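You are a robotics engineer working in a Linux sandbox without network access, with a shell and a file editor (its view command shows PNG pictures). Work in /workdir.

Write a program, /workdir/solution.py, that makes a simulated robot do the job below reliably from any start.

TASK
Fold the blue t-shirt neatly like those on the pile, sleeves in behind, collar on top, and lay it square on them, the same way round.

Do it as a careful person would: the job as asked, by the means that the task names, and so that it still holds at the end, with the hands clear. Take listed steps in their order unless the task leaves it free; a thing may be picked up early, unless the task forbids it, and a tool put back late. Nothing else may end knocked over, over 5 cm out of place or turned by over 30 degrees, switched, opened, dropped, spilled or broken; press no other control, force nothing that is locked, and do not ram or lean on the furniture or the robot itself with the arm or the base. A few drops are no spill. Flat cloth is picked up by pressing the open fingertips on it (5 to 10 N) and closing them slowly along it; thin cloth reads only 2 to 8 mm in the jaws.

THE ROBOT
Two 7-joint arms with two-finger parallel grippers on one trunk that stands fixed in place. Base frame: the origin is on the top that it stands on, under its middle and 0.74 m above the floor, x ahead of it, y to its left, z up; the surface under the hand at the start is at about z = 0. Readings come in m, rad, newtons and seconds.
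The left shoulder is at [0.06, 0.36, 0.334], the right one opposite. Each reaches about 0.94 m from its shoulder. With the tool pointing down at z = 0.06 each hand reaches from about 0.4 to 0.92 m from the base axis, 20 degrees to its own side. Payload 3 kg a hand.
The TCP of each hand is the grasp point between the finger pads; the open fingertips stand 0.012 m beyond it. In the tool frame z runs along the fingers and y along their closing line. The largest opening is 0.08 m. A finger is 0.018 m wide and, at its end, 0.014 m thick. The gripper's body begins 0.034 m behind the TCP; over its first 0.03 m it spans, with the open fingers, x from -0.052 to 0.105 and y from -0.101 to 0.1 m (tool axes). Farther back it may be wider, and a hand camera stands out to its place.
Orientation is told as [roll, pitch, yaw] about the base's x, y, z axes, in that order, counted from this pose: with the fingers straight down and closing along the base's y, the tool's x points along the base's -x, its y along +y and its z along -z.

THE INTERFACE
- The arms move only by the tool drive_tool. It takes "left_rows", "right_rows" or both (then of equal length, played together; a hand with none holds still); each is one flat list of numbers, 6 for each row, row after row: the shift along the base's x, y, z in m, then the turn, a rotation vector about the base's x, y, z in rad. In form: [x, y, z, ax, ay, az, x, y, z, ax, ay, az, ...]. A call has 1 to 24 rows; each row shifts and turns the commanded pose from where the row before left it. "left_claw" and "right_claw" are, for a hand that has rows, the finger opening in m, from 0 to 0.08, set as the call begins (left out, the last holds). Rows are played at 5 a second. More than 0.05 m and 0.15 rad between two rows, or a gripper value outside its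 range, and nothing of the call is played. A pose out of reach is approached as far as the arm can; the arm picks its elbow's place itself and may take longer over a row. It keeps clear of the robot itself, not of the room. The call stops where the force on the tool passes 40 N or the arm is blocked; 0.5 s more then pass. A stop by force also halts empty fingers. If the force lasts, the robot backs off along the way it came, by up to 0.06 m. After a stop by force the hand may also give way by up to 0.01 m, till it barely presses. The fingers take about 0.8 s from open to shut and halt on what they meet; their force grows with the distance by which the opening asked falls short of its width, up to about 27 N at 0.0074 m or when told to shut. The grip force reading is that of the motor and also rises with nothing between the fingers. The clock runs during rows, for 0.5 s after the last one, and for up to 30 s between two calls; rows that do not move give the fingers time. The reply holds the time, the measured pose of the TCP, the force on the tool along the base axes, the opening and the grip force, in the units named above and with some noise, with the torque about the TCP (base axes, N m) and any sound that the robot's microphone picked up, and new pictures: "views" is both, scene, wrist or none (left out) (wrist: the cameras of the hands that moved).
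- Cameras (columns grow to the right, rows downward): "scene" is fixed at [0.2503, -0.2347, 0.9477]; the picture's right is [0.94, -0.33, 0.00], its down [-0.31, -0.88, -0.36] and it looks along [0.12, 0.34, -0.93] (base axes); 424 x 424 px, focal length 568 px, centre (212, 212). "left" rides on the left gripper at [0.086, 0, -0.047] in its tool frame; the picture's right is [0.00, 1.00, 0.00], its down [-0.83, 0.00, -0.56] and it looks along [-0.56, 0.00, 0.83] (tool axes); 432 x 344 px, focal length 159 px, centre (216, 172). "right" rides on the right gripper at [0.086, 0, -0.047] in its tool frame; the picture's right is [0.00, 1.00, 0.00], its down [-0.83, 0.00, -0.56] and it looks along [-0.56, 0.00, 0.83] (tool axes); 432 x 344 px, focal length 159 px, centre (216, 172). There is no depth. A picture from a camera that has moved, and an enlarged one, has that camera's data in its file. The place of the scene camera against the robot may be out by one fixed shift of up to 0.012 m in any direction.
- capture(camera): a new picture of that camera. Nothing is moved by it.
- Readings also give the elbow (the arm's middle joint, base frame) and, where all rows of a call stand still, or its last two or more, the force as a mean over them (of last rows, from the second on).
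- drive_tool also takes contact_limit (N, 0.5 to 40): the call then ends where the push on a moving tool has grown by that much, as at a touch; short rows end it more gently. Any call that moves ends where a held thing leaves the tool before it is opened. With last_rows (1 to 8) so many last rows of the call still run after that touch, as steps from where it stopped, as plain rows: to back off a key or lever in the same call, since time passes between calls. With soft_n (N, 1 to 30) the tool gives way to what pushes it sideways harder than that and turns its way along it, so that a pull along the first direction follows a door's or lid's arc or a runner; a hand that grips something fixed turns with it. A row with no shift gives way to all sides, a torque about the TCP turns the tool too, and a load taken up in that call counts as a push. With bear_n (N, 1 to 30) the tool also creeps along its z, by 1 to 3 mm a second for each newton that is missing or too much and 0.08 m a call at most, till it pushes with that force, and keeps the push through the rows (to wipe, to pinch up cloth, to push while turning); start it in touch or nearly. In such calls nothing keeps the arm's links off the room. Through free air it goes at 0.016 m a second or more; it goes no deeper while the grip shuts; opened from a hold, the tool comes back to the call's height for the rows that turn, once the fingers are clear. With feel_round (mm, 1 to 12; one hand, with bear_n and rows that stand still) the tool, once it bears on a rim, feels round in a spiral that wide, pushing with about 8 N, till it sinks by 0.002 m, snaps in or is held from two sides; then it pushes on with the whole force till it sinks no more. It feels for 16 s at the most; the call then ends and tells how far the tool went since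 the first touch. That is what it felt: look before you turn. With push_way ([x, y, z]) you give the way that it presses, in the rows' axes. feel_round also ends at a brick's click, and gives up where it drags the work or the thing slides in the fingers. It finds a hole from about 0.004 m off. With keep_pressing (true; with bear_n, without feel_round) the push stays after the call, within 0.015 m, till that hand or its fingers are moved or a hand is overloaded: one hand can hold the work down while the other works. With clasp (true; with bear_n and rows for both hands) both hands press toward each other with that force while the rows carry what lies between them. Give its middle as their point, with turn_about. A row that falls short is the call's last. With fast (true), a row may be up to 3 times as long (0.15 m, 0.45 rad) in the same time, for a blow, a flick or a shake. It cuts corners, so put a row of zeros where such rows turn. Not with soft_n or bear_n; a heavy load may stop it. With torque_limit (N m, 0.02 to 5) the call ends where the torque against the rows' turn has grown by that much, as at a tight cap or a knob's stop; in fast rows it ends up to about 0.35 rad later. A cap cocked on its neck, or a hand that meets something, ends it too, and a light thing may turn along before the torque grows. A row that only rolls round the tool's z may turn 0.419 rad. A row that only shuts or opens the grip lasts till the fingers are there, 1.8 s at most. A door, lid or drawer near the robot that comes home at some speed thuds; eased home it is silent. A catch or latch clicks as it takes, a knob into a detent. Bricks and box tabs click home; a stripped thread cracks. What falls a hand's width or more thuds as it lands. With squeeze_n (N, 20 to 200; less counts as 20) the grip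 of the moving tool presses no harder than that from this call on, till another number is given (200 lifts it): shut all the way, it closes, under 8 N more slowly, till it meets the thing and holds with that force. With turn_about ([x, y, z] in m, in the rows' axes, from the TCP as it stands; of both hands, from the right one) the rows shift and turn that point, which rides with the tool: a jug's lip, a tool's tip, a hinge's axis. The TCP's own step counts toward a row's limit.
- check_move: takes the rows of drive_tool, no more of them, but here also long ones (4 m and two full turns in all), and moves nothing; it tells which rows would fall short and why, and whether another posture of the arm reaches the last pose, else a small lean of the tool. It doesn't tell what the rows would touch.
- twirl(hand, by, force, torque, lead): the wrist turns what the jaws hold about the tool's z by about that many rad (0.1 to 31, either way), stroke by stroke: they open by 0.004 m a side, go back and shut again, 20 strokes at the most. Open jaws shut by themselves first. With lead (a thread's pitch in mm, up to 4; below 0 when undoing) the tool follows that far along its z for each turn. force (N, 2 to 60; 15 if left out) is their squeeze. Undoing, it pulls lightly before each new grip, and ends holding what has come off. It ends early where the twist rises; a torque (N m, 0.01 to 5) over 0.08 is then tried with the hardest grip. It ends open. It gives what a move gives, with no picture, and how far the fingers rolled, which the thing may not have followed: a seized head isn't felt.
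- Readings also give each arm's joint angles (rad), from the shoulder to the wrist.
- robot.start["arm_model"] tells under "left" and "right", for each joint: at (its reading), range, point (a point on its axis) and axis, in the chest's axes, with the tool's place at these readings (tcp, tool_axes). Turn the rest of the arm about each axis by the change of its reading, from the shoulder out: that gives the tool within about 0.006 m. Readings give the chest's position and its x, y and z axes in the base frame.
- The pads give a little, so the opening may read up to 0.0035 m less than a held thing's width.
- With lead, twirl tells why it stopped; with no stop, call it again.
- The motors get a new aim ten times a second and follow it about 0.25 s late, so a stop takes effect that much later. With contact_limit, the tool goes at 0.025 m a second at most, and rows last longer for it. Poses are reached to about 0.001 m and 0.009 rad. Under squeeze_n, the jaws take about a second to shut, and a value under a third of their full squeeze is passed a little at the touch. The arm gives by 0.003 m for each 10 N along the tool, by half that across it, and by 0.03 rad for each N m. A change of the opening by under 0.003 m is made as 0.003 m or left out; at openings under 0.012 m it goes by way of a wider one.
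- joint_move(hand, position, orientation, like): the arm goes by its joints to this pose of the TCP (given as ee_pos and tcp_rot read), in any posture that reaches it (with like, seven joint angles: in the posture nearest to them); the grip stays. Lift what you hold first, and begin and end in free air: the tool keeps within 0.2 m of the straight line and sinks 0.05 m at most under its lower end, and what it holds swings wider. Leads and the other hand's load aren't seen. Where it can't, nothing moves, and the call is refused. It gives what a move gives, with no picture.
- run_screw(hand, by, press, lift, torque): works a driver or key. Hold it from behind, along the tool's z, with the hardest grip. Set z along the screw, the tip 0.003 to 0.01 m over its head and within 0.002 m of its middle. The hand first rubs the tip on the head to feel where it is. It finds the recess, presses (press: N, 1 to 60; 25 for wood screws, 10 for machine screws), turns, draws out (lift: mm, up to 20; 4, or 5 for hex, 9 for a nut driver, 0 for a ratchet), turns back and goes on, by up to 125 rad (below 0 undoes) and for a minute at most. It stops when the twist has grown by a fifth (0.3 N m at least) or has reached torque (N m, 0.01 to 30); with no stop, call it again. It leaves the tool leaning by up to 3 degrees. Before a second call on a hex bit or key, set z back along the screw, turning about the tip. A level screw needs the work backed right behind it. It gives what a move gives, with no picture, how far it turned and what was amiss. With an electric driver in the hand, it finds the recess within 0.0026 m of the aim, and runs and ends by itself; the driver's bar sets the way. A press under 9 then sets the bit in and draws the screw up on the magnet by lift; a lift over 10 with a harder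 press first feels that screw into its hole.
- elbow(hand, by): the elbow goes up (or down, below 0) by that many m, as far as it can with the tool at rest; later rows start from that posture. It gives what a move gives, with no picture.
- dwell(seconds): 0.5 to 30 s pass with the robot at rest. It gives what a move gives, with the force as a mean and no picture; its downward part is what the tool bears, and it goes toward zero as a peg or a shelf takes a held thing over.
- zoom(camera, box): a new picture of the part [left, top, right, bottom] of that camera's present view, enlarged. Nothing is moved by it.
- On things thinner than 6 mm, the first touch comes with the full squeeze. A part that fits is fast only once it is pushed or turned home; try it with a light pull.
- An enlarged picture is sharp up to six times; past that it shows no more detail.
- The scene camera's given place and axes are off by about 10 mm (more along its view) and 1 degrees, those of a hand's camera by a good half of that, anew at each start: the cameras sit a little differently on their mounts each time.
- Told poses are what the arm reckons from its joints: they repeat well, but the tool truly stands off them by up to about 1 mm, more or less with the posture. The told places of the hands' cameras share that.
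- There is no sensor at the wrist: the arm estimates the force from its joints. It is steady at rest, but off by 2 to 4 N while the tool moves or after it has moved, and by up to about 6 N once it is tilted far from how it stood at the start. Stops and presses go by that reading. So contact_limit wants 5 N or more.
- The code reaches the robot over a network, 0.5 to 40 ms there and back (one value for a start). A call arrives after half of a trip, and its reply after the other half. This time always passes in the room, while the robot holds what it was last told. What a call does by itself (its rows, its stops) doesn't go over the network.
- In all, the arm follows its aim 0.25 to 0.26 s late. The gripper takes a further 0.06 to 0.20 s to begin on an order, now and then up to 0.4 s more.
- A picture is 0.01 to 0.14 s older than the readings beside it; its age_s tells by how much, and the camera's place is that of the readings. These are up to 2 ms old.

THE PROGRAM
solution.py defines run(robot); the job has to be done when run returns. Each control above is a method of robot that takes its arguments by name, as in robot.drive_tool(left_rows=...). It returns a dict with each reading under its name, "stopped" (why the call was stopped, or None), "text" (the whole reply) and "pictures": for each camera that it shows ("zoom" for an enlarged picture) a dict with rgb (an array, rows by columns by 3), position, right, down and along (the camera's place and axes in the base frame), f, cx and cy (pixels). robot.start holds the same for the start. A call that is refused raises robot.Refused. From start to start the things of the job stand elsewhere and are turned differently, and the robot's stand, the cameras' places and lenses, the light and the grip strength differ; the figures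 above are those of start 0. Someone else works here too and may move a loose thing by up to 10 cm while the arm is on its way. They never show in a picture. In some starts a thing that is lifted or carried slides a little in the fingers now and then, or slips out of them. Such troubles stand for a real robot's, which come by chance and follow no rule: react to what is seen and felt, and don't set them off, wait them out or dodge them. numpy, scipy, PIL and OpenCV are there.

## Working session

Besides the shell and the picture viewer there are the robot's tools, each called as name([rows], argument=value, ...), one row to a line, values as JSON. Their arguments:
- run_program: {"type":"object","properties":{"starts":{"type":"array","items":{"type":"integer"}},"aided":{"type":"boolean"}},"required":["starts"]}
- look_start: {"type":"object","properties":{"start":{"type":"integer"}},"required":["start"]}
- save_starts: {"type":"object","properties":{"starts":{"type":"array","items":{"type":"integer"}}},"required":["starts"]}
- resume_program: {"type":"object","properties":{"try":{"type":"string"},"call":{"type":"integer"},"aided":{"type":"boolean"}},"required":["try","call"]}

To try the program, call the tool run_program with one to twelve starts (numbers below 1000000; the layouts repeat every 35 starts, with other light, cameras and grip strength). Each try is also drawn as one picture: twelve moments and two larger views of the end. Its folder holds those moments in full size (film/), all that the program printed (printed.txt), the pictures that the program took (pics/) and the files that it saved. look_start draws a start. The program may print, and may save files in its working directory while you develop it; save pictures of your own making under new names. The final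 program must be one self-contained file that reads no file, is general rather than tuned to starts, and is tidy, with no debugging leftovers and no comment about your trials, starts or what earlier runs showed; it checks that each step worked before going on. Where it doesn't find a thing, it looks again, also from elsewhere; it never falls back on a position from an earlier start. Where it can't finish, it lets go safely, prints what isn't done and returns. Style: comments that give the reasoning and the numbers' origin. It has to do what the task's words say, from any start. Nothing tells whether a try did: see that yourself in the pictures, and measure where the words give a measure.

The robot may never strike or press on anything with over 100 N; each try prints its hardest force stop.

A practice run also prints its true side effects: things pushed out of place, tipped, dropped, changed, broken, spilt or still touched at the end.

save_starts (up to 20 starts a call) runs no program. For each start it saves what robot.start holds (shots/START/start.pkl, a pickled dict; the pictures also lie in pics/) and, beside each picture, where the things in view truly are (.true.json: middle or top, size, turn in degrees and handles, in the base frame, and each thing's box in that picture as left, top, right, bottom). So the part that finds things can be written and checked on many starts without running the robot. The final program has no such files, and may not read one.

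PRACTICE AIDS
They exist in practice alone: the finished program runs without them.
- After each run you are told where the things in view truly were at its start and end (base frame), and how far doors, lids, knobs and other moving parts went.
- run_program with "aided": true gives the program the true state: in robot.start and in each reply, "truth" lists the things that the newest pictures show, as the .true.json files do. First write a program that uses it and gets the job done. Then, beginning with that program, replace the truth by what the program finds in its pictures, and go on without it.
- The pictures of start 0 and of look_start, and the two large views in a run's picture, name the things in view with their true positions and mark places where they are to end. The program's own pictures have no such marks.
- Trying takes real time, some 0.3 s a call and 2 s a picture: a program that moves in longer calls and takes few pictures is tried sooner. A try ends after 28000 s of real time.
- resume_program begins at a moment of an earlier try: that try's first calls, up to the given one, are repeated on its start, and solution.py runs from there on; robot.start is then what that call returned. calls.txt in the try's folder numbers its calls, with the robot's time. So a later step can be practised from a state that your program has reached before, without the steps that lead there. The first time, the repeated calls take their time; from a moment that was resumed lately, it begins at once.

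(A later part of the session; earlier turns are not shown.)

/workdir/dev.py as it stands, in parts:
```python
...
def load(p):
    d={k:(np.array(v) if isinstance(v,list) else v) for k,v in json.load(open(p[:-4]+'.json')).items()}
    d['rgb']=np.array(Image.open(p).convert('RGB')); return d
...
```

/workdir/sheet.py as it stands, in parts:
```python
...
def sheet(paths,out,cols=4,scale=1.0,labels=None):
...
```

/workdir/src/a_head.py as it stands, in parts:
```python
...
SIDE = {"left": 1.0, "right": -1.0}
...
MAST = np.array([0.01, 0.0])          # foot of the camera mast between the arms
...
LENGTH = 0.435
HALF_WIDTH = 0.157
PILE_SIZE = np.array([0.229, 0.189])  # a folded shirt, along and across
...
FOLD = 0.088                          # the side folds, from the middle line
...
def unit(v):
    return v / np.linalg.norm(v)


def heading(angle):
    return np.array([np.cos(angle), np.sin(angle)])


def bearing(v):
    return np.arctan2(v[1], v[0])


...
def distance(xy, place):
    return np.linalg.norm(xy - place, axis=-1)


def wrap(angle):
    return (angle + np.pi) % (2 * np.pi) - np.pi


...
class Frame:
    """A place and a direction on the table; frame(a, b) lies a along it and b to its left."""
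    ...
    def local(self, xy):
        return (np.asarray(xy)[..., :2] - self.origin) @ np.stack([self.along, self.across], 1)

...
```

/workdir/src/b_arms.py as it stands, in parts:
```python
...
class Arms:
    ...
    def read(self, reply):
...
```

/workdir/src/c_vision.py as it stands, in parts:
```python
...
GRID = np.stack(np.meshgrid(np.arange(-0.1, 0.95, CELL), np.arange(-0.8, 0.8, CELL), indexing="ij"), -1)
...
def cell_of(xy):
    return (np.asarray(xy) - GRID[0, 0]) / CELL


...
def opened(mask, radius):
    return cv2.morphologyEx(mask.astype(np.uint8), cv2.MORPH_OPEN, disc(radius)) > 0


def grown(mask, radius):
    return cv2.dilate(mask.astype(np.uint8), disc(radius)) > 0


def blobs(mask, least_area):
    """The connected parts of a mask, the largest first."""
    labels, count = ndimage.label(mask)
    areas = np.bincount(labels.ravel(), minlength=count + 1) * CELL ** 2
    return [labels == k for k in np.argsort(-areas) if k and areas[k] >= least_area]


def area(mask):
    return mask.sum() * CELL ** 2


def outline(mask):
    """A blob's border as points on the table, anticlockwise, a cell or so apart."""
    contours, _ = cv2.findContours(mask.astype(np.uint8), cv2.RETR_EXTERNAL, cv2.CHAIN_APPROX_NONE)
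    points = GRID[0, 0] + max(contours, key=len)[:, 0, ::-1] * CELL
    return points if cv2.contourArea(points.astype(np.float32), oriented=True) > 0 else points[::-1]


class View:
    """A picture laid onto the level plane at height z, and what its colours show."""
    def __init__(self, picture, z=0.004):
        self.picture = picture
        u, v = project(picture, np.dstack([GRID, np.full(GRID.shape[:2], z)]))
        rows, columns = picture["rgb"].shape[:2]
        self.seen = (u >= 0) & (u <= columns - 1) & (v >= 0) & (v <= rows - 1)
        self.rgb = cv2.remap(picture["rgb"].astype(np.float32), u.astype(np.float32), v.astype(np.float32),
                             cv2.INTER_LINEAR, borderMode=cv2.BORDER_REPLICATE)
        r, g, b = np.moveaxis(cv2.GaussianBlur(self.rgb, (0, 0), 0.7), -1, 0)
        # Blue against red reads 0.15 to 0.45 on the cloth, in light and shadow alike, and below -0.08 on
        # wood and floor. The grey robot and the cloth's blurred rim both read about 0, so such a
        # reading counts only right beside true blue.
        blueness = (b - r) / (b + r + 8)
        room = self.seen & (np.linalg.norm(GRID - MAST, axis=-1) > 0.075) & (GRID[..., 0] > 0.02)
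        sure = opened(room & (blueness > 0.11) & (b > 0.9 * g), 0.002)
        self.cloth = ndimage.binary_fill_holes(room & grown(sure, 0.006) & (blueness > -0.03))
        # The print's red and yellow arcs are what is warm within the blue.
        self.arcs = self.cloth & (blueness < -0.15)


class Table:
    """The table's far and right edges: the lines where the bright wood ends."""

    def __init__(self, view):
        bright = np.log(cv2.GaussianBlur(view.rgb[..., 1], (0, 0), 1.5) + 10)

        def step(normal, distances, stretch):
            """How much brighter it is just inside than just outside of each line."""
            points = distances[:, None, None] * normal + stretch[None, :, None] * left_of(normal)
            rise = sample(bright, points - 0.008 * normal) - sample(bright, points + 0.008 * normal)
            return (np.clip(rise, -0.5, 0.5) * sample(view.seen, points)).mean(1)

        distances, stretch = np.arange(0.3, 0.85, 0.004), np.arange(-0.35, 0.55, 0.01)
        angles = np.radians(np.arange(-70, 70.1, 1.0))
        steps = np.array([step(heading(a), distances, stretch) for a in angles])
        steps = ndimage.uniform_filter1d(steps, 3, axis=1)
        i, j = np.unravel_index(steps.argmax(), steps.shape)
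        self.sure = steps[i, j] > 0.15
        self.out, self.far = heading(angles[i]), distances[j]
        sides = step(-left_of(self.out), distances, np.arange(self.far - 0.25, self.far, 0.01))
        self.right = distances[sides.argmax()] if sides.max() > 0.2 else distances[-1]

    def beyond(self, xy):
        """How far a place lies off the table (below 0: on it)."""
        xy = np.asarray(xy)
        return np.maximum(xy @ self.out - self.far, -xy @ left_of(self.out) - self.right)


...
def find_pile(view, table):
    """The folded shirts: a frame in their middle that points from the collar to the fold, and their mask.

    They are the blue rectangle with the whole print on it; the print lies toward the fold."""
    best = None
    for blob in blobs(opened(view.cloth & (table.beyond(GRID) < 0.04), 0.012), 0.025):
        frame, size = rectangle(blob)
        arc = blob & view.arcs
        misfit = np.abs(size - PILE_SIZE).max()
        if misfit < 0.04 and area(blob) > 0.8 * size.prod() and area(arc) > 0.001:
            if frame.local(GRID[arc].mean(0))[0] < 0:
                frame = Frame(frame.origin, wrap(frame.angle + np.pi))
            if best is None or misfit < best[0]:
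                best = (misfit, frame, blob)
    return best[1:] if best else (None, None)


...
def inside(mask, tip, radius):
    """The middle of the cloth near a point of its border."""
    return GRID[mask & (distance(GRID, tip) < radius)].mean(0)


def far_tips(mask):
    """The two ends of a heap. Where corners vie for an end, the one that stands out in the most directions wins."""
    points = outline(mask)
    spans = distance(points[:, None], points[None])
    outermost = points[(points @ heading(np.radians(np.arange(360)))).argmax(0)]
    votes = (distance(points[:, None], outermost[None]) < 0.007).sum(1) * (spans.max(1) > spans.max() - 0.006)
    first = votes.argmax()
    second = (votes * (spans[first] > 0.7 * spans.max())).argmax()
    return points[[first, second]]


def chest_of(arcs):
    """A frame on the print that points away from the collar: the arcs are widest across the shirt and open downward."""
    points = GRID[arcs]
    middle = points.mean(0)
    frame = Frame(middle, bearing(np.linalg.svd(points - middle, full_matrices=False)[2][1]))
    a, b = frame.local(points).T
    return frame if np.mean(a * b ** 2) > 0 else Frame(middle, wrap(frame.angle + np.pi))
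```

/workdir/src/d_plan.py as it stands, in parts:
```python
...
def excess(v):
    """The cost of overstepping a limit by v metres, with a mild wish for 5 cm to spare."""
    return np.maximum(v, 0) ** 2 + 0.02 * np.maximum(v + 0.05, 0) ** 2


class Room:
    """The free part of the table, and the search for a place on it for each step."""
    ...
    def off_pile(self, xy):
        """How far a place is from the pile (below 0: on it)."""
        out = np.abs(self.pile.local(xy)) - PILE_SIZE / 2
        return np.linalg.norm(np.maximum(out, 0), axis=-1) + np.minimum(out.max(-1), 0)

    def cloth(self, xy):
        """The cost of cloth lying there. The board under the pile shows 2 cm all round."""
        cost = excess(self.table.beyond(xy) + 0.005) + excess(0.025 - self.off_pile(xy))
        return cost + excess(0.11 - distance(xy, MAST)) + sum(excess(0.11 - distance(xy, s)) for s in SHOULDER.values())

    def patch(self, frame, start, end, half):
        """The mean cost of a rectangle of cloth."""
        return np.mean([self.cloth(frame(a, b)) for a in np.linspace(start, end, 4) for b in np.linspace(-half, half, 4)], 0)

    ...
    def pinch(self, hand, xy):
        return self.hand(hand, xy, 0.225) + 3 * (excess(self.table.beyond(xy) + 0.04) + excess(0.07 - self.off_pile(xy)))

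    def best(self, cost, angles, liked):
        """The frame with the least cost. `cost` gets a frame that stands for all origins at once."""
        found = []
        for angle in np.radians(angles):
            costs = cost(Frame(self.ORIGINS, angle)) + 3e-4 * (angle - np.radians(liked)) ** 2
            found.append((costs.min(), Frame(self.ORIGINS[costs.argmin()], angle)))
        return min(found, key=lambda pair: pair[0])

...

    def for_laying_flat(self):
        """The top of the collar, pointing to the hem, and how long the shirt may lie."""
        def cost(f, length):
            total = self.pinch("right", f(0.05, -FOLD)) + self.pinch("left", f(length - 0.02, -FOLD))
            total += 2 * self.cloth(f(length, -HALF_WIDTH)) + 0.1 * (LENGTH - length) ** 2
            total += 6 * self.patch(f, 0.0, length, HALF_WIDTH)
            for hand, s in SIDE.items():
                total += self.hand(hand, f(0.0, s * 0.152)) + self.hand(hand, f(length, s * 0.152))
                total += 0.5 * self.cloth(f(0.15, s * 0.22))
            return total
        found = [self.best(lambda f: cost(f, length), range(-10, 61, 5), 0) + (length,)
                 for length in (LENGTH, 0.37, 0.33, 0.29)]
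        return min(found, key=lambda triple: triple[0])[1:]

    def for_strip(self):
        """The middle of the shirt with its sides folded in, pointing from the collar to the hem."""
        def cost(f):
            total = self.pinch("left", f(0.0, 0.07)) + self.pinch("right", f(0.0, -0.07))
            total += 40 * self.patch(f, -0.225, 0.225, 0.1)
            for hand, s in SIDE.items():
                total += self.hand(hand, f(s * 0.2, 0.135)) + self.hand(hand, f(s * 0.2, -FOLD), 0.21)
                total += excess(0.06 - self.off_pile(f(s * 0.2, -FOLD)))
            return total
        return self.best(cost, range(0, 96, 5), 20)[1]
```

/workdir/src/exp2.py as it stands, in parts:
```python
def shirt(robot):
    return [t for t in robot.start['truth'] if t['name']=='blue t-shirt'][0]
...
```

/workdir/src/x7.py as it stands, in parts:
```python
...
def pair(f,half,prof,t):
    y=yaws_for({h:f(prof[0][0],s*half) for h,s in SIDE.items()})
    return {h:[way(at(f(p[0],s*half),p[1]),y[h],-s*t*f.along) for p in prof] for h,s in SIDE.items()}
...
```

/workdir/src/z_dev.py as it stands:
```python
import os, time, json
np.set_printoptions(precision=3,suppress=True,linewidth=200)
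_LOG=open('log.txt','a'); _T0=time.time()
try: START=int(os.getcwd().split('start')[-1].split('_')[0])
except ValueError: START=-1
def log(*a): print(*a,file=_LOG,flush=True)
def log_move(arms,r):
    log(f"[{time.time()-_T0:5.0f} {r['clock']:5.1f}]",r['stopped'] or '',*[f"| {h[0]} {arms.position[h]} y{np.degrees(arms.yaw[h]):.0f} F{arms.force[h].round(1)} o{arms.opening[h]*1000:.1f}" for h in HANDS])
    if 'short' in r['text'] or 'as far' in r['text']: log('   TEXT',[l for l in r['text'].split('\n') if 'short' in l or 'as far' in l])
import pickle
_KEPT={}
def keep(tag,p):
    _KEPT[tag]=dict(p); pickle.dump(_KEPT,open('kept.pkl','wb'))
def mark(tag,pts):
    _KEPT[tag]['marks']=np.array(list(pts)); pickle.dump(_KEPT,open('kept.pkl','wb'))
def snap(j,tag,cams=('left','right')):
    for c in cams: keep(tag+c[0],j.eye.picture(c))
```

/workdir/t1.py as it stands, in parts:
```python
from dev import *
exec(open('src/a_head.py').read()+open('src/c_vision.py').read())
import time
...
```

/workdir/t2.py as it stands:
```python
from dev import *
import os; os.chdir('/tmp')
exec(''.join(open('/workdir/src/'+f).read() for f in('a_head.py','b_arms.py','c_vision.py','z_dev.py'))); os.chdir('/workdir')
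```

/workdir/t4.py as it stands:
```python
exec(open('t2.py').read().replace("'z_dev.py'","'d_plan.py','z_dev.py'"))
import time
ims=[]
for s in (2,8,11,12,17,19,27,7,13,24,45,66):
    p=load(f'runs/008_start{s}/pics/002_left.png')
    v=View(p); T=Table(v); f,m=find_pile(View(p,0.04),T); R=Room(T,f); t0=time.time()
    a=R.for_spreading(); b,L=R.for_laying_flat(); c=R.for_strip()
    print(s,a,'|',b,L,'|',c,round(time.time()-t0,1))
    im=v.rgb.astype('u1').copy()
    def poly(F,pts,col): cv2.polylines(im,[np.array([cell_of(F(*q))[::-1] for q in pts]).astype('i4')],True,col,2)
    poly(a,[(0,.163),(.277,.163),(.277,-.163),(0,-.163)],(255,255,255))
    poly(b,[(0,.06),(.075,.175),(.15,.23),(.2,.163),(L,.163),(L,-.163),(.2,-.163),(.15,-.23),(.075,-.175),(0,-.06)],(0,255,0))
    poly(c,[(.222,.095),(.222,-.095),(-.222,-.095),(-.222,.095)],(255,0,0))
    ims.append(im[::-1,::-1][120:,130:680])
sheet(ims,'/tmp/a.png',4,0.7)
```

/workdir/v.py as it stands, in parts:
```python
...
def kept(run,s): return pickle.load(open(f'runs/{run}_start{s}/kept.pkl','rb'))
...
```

View /tmp/a.png

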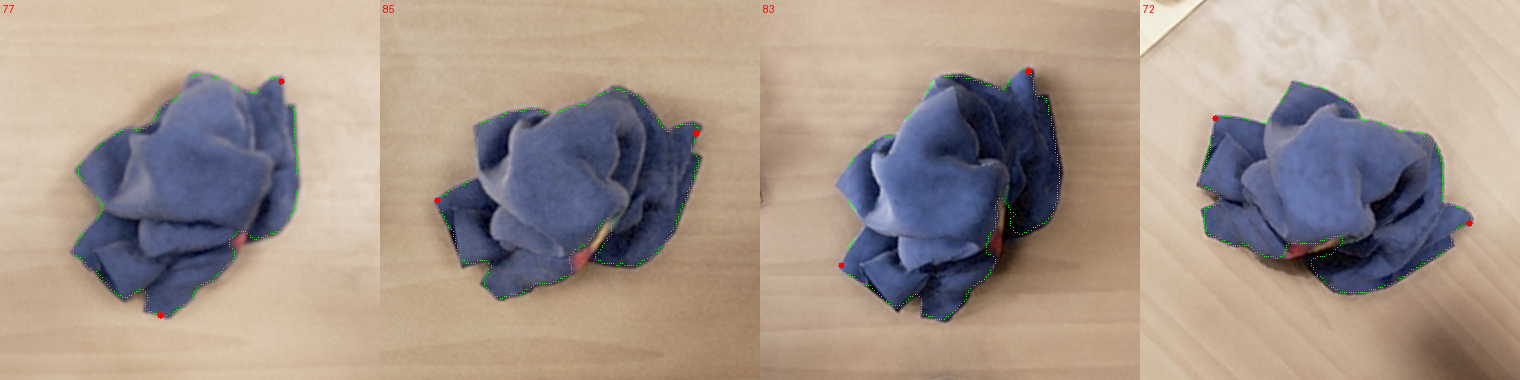

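```bash
cd /workdir; cp -r src src_012; python3 - <<'E'
import re
p='src/c_vision.py'; s=open(p).read()
s=s.replace('''        self.cloth = ndimage.binary_fill_holes(room & grown(sure, 0.006) & (blueness > -0.03))
        # The print's red and yellow arcs are what is warm within the blue.
        self.arcs = self.cloth & (blueness < -0.15)
''','''        blue = room & grown(sure, 0.006) & (blueness > -0.03)
        # The print's red and yellow arcs are what is warm within the blue. They are 0.025 m wide
        # together, and may reach a folded edge.
        within = ndimage.binary_fill_holes(~opened(~blue, 0.014))
        vivid = (r > 1.6 * g) | (g > 1.75 * b)
        self.arcs = np.zeros_like(blue)
        for blob in blobs(opened(within & (blueness < -0.15), 0.002), 0.0006):
            self.arcs |= blob & (vivid[blob].mean() > 0.3)
        self.cloth = ndimage.binary_fill_holes(blue | grown(self.arcs, 0.004) & within)
''')
s=s[:s.index('def far_tips')]+'''def far_tips(mask):
    """The two corners at a heap's ends. Of corners about equally far apart, those with more room from the mast win."""
    points = outline(mask)
    outermost = points[(points @ heading(np.radians(np.arange(360)))).argmax(0)]
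    votes = (distance(points[:, None], outermost[None]) < 0.006).sum(1)     # the degrees that the hull turns there
    near = distance(points[:, None], points[None]) < 0.012
    corners = points[(votes >= 20) & (votes == (near * votes).max(1))]
    room = distance(corners, MAST)
    merit = distance(corners[:, None], corners[None]) + 0.25 * (room[:, None] + room[None])
    return corners[list(np.unravel_index(merit.argmax(), merit.shape))]


'''+s[s.index('def chest_of'):]
s=s.replace('''                frame = Frame(frame.origin, wrap(frame.angle + np.pi))
            if best''','''                frame = Frame(frame.origin, wrap(frame.angle + np.pi))
            # The collar's two points are lost in the mask, so the middle is counted from the fold.
            frame = Frame(frame((size[0] - PILE_SIZE[0]) / 2), frame.angle)
            if best''')
open(p,'w').write(s)
E
cat > t8.py <<'E'
exec(open('v.py').read().split("if __name__")[0])
L=json.load(open('layouts.json'))
for d in sorted(glob.glob('runs/01[02]_start*')):
    run,s=d[5:8],int(d.split('start')[1]); K=kept(run,s); p=K['heap']; l=L[str(s%35)]; c=np.array(l['heap']); H=Frame(c,bearing(np.array(l['neck'])-c))
    m=View(p).cloth&(distance(GRID,c)<.17); m=blobs(opened(m,.003),.005)[0]
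    t=sorted(far_tips(m),key=lambda q:-q[1]); out=[]
    for tag in('flat','strip','end'):
        if tag in K:
            w=View(K[tag],.05 if tag=='end' else .004); out.append([round(area(b),4) for b in blobs(w.arcs,0)])
    print(s,H.local(t[0]),H.local(t[1]),H.local(inside(m,t[0],.023)),H.local(inside(m,t[1],.023)),*[np.array(o) for o in out])
E
python3 t8.py
```

```text
37 [ 0.085 -0.085] [-0.111  0.056] [ 0.079 -0.074] [-0.098  0.053] [0.006 0.005] [0.005] [0.005]
40 [ 0.086 -0.088] [-0.114  0.054] [ 0.079 -0.077] [-0.101  0.051] [0.005]
42 [ 0.082 -0.088] [-0.114  0.06 ] [ 0.077 -0.077] [-0.103  0.054] [0.004]Traceback (most recent call last):
  File "/workdir/t8.py", line 4, in <module>
    run,s=d[5:8],int(d.split('start')[1]); K=kept(run,s); p=K['heap']; l=L[str(s%35)]; c=np.array(l['heap']); H=Frame(c,bearing(np.array(l['neck'])-c))
                                                                         ~^^^^^^^^^^^
KeyError: '13'
```

```bash
cd /workdir; python3 - <<'E'
import json,math
L=json.load(open('layouts.json')); print([k for k in range(35) if str(k) not in L])
L['13']=dict(pile=[.315,.309,math.radians(17)],heap=[.22,-.005],neck=[.129,.007]); json.dump(L,open('layouts.json','w'))
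E
python3 t8.py | cut -c1-130
```

```text
[13]
37 [ 0.085 -0.085] [-0.111  0.056] [ 0.079 -0.074] [-0.098  0.053] [0.006 0.005] [0.005] [0.005]
40 [ 0.086 -0.088] [-0.114  0.054] [ 0.079 -0.077] [-0.101  0.051] [0.005]
42 [ 0.082 -0.088] [-0.114  0.06 ] [ 0.077 -0.077] [-0.103  0.054] [0.004]
48 [ 0.084 -0.089] [-0.116  0.052] [ 0.078 -0.078] [-0.103  0.05 ] [0.004]
50 [ 0.086 -0.088] [-0.113  0.057] [ 0.08  -0.077] [-0.101  0.053] [0.005]
54 [ 0.085 -0.083] [-0.112  0.055] [ 0.079 -0.073] [-0.099  0.052] [0.006 0.005] []
55 [ 0.086 -0.089] [-0.112  0.057] [ 0.08  -0.078] [-0.099  0.052] [0.005] [0.005 0.001]
59 [ 0.086 -0.086] [-0.114  0.054] [ 0.08  -0.075] [-0.101  0.052] [0.006 0.005] [0.005] [0.005]
62 [ 0.083 -0.087] [-0.114  0.054] [ 0.078 -0.076] [-0.102  0.052] [0.005 0.004]
65 [ 0.084 -0.09 ] [-0.112  0.054] [ 0.079 -0.078] [-0.1   0.05] [0.006 0.005] [0.005] [0.005]
68 [ 0.083 -0.087] [-0.11   0.058] [ 0.079 -0.076] [-0.098  0.053] [0.005] [0.005]
80 [ 0.084 -0.086] [-0.114  0.056] [ 0.079 -0.075] [-0.101  0.052]
100 [ 0.086 -0.087] [-0.113  0.056] [ 0.08  -0.076] [-0.101  0.052] [0.006 0.005] [0.005] [0.005]
103 [ 0.083 -0.087] [-0.112  0.058] [ 0.079 -0.076] [-0.1    0.053] [0.006 0.005] [0.005] [0.006]
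115 [ 0.084 -0.086] [-0.111  0.055] [ 0.079 -0.075] [-0.099  0.051] [0.006 0.005] [0.006] [0.005]
39 [ 0.085 -0.09 ] [-0.115  0.054] [ 0.079 -0.078] [-0.102  0.051] [0.005] [0.005] [0.005]
63 [ 0.088 -0.087] [-0.112  0.057] [ 0.082 -0.076] [-0.1    0.054] [0.005] [0.005] [0.005]
72 [ 0.087 -0.085] [-0.114  0.059] [ 0.081 -0.075] [-0.102  0.054] [0.005 0.005] [] []
75 [ 0.083 -0.085] [-0.113  0.057] [ 0.078 -0.074] [-0.1    0.053] [0.005] [0.005] [0.005]
77 [ 0.082 -0.086] [-0.112  0.058] [ 0.077 -0.075] [-0.1    0.054]
83 [ 0.084 -0.089] [-0.116  0.052] [ 0.078 -0.078] [-0.103  0.05 ] [0.005]
85 [ 0.083 -0.087] [-0.113  0.057] [ 0.078 -0.076] [-0.1    0.053] [0.005] [0.005] [0.005]
89 [ 0.087 -0.085] [-0.115  0.056] [ 0.08  -0.075] [-0.102  0.052] [0.005 0.005] [] []
97 [ 0.083 -0.087] [-0.114  0.056] [ 0.077 -0.076] [-0.101  0.052] [0.006 0.005] [0.006] [0.006]
```

```bash
cd /workdir; cat > t9.py <<'E'
exec(open('v.py').read().split("if __name__")[0])
for d in sorted(glob.glob('runs/01[02]_start*'))[::2]:
    run,s=d[5:8],int(d.split('start')[1]); K=kept(run,s)
    if 'flat' not in K: continue
    w=View(K['flat']); r,g,b=np.moveaxis(w.rgb+4,-1,0); rg=r/g; gb=g/b
    A=w.arcs; near=grown(w.cloth,.05)&~grown(w.cloth,.008)&w.seen&(GRID[...,0]>.15)&(GRID[...,0]<.4)&(GRID[...,1]>-.2)
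    fl=w.seen&(GRID[...,0]>.68)
    print(s,'arc rg',np.percentile(rg[A],[60,80,95]).round(2),'gb',np.percentile(gb[A],[70,85,95]).round(2),'| wood rg',np.percentile(rg[near],[50,99]).round(2),'gb',np.percentile(gb[near],[50,99]).round(2),'| floor',np.percentile(rg[fl],[50,99]).round(2))
E
python3 t9.py
```

```text
37 arc rg [1.71 1.97 2.29] gb [1.49 1.66 1.91] | wood rg [1.19 1.52] gb [1.37 1.64] | floor [1.6  1.87]
42 arc rg [1.9  2.16 2.53] gb [1.37 1.54 1.73] | wood rg [1.22 1.79] gb [1.24 1.53] | floor [1.75 1.98]
50 arc rg [1.91 2.07 2.21] gb [1.45 1.69 1.81] | wood rg [1.18 1.32] gb [1.28 1.51] | floor [1.73 2.03]
55 arc rg [2.04 2.19 2.28] gb [1.5  1.77 1.89] | wood rg [1.24 1.53] gb [1.32 2.12] | floor [1.69 1.9 ]
62 arc rg [1.67 1.9  2.25] gb [1.41 1.58 1.78] | wood rg [1.18 1.42] gb [1.27 1.46] | floor [1.62 1.98]
68 arc rg [2.1  2.29 2.42] gb [1.58 1.85 2.  ] | wood rg [1.35 1.54] gb [1.44 1.93] | floor [1.77 2.11]
100 arc rg [1.94 2.17 2.38] gb [1.49 1.75 1.92] | wood rg [1.21 1.39] gb [1.3  1.66] | floor [1.78 2.04]
115 arc rg [1.91 2.07 2.32] gb [1.52 1.77 1.9 ] | wood rg [1.22 1.44] gb [1.35 1.66] | floor [1.86 2.13]
63 arc rg [2.32 2.55 2.68] gb [1.44 1.74 1.88] | wood rg [1.21 1.57] gb [1.17 1.7 ] | floor [1.7  1.95]
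75 arc rg [2.19 2.41 2.56] gb [1.55 1.85 2.  ] | wood rg [1.25 1.45] gb [1.32 1.6 ] | floor [1.91 2.17]
83 arc rg [2.17 2.38 2.51] gb [1.46 1.74 1.88] | wood rg [1.24 1.94] gb [1.27 1.89] | floor [1.89 2.46]
89 arc rg [1.72 1.99 2.4 ] gb [1.43 1.6  1.85] | wood rg [1.16 1.36] gb [1.25 1.38] | floor [1.55 1.93]
```

```bash
cd /workdir; python3 - <<'E'
p='src/c_vision.py'; s=open(p).read()
a=s.index("        # The print's red and yellow arcs are what"); b=s.index('class Table')
s=s[:a]+'''        # The print's red and yellow arcs are the warm band round its green one. The floor is just as
        # warm, and the band may reach a folded edge: so only bays and holes in the blue count.
        warm = ndimage.binary_fill_holes(~opened(~blue, 0.03)) & (blueness < -0.15)
        green = opened(room & (g > 1.15 * r) & (g > 0.88 * b), 0.002)
        self.arcs = ndimage.binary_propagation(warm & grown(green, 0.008), mask=warm & grown(green, 0.034))
        self.cloth = ndimage.binary_fill_holes(blue | grown(self.arcs | green & grown(self.arcs, 0.02), 0.002))


'''+s[b:]
open(p,'w').write(s)
E
python3 t8.py | cut -c1-130 | awk '{$2="";print}' | sed 's/.*\] \[-0.[0-9]* *0.0[0-9]* *\]//' | tr '\n' ';'
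```

```text
 [0.005 0.005] [0.005 0.003] [0.005]; [0.005 0.005]; [0.004 0.003 0. 0. 0. ]; [0.004 0.002]; [0.005 0.003 0. ]; [0.006 0.005] [0.005 0.004]; [0.005 0.003 0. 0. ] [0.005 0.001]; [0.005 0.005] [0.005 0.002] [0.005]; [0.005 0.004]; [0.005 0.005] [0.005 0.002] [0.005]; [0.005 0.005] [0.005 0.001];; [0.005 0.005] [0.005 0.002 0. ] [0.005]; [0.005 0.005] [0.005 0.001] [0.005]; [0.005 0.005] [0.005 0.002] [0.005]; [0.005] [0.005] [0.005]; [0.005] [0.005 0. ] [0.005]; [0.005 0.005] [0.005 0.005] [0.005]; [0.005 0.005] [0.005 0.002] [0.005];; [0.005 0.002]; [0.005 0.003] [0.005] [0.005]; [0.005 0.005] [0.005 0.004] [0.005]; [0.005 0.005] [0.005 0.005] [0.006];
```

```bash
cd /workdir; python3 - <<'E'
p='src/d_plan.py'; s=open(p).read()
a=s.index("    def for_laying_flat"); b=s.index("    def for_strip")
s=s[:a]+'''    def at_hem(self, frame):
        """The cost of pinching the hem where a frame stands that points off the shirt."""
        return self.pinch("left", frame(0.0)) + 2 * excess(self.table.beyond(frame(0.02, -0.075)))

    def for_laying_flat(self):
        """The top of the collar, pointing to the hem.

        Where the table is short, the hem may end on the pile or over the edge, to be drawn back later."""
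        def cost(f, drawn):
            total = self.pinch("right", f(0.05, -FOLD)) + 6 * self.patch(f, 0.0, 0.22, HALF_WIDTH)
            total += 3 * excess(0.155 - distance(f(0.0), MAST)) + 0.3 * self.patch(f, 0.22, LENGTH, HALF_WIDTH)
            total += self.hand("right", f(0.05 - drawn, -FOLD), 0.19) + 0.1 * drawn ** 2
            total += self.at_hem(Frame(f(LENGTH - 0.02 - drawn, -FOLD), f.angle))
            for hand, s in SIDE.items():
                total += self.hand(hand, f(0.0, s * 0.15)) + self.hand(hand, f(LENGTH - 0.03, s * 0.15))
                total += 0.5 * self.cloth(f(0.15, s * 0.22))
            return total
        found = [self.best(lambda f: cost(f, drawn), range(-15, 46, 5), 0) for drawn in (0.0, 0.04, 0.08, 0.12)]
        return min(found, key=lambda pair: pair[0])[1]

    def for_drawing_in(self, shoulder, hem):
        """Where to pull the shoulder so that the hem, which trails behind it, comes onto free table."""
        steps = np.arange(-0.2, 0.011, 0.01)
        span = distance(shoulder, hem)

        def cost(place):
            line = Frame(place, bearing(hem - place))
            trailing = Frame(line(min(span, distance(place, hem))), line.angle)
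            return self.hand("right", place, 0.19) + 2 * self.at_hem(trailing) + 0.1 * distance(place, shoulder) ** 2
        return min((shoulder + [x, y] for x in steps for y in steps), key=cost)

'''+s[b:]
open(p,'w').write(s)
E
cat > t10.py <<'E'
exec(open('t2.py').read().replace("'z_dev.py'","'d_plan.py','z_dev.py'"))
import time
ims=[]
for s in (2,8,11,12,17,19,27,7,13,24,45,66):
    p=load(f'runs/008_start{s}/pics/002_left.png')
    v=View(p); T=Table(v); f,m=find_pile(View(p,0.04),T); R=Room(T,f); t0=time.time()
    b=R.for_laying_flat(); sh,hm=b(.05,-FOLD),b(.415,-FOLD); q=R.for_drawing_in(sh,hm); h2=q+unit(hm-q)*min(.365,distance(hm,q))
    print(s,b,'shoulder',sh,'->',q,'hem',h2,'edge',T.beyond(h2).round(3),'pile',R.off_pile(h2).round(3),'hands',b(0,.15),b(0,-.15),b(.405,-.15),round(time.time()-t0,1))
    im=v.rgb.astype('u1').copy(); L=.435
    def poly(pts,col): cv2.polylines(im,[np.array([cell_of(q)[::-1] for q in pts]).astype('i4')],True,col,2)
    poly([b(*q) for q in[(0,.06),(.075,.175),(.15,.23),(.2,.157),(L,.157),(L,-.157),(.2,-.157),(.15,-.23),(.075,-.175),(0,-.06)]],(0,255,0))
    poly([q,h2],(255,0,0)); poly([sh,hm],(255,255,255))
    ims.append(im[::-1,::-1][150:,170:680])
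sheet(ims,'/tmp/a.png',4,0.7)
E
python3 t10.py
```

```text
2 (0.170, 0.010) at 15 deg shoulder [ 0.241 -0.062] -> [ 0.141 -0.122] hem [ 0.487 -0.004] edge -0.073 pile 0.096 hands [0.131 0.155] [ 0.209 -0.135] [ 0.6  -0.03] 0.8
8 (0.170, 0.030) at 20 deg shoulder [ 0.247 -0.036] -> [ 0.207 -0.056] hem [0.548 0.074] edge -0.08 pile 0.072 hands [0.119 0.171] [ 0.221 -0.111] [0.602 0.028] 0.8
11 (0.160, 0.040) at 15 deg shoulder [ 0.231 -0.032] -> [ 0.191 -0.052] hem [0.541 0.05 ] edge -0.069 pile 0.068 hands [0.121 0.185] [ 0.199 -0.105] [ 0.59 -0.  ] 0.8
12 (0.170, 0.020) at 20 deg shoulder [ 0.247 -0.046] -> [ 0.207 -0.066] hem [0.548 0.064] edge -0.077 pile 0.087 hands [0.119 0.161] [ 0.221 -0.121] [0.602 0.018] 0.9
17 (0.170, 0.020) at 15 deg shoulder [ 0.241 -0.052] -> [ 0.151 -0.112] hem [0.496 0.008] edge -0.07 pile 0.082 hands [0.131 0.165] [ 0.209 -0.125] [ 0.6  -0.02] 0.9
19 (0.170, 0.020) at 10 deg shoulder [ 0.235 -0.058] -> [ 0.195 -0.068] hem [ 0.554 -0.002] edge -0.075 pile 0.095 hands [0.144 0.168] [ 0.196 -0.128] [ 0.595 -0.057] 0.9
27 (0.180, -0.010) at 20 deg shoulder [ 0.257 -0.076] -> [ 0.147 -0.116] hem [0.49  0.009] edge -0.072 pile 0.07 hands [0.129 0.131] [ 0.231 -0.151] [ 0.612 -0.012] 0.8
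7 (0.220, -0.100) at -15 deg shoulder [ 0.246 -0.198] -> [ 0.116 -0.188] hem [ 0.472 -0.265] edge -0.131 pile 0.328 hands [0.259 0.045] [ 0.181 -0.245] [ 0.572 -0.35 ] 0.8
13 (0.160, -0.060) at -10 deg shoulder [ 0.194 -0.155] -> [ 0.114 -0.155] hem [ 0.475 -0.207] edge -0.041 pile 0.453 hands [0.186 0.088] [ 0.134 -0.208] [ 0.533 -0.278] 0.8
24 (0.180, -0.050) at -15 deg shoulder [ 0.206 -0.148] -> [ 0.156 -0.138] hem [ 0.509 -0.23 ] edge -0.107 pile 0.38 hands [0.219 0.095] [ 0.141 -0.195] [ 0.532 -0.3  ] 0.8
45 (0.190, -0.030) at -5 deg shoulder [ 0.232 -0.122] -> [ 0.192 -0.122] hem [ 0.556 -0.151] edge -0.068 pile 0.413 hands [0.203 0.119] [ 0.177 -0.179] [ 0.58  -0.215] 0.8
66 (0.170, -0.030) at -10 deg shoulder [ 0.204 -0.125] -> [ 0.154 -0.125] hem [ 0.515 -0.181] edge -0.053 pile 0.462 hands [0.196 0.118] [ 0.144 -0.178] [ 0.543 -0.248] 0.8
```

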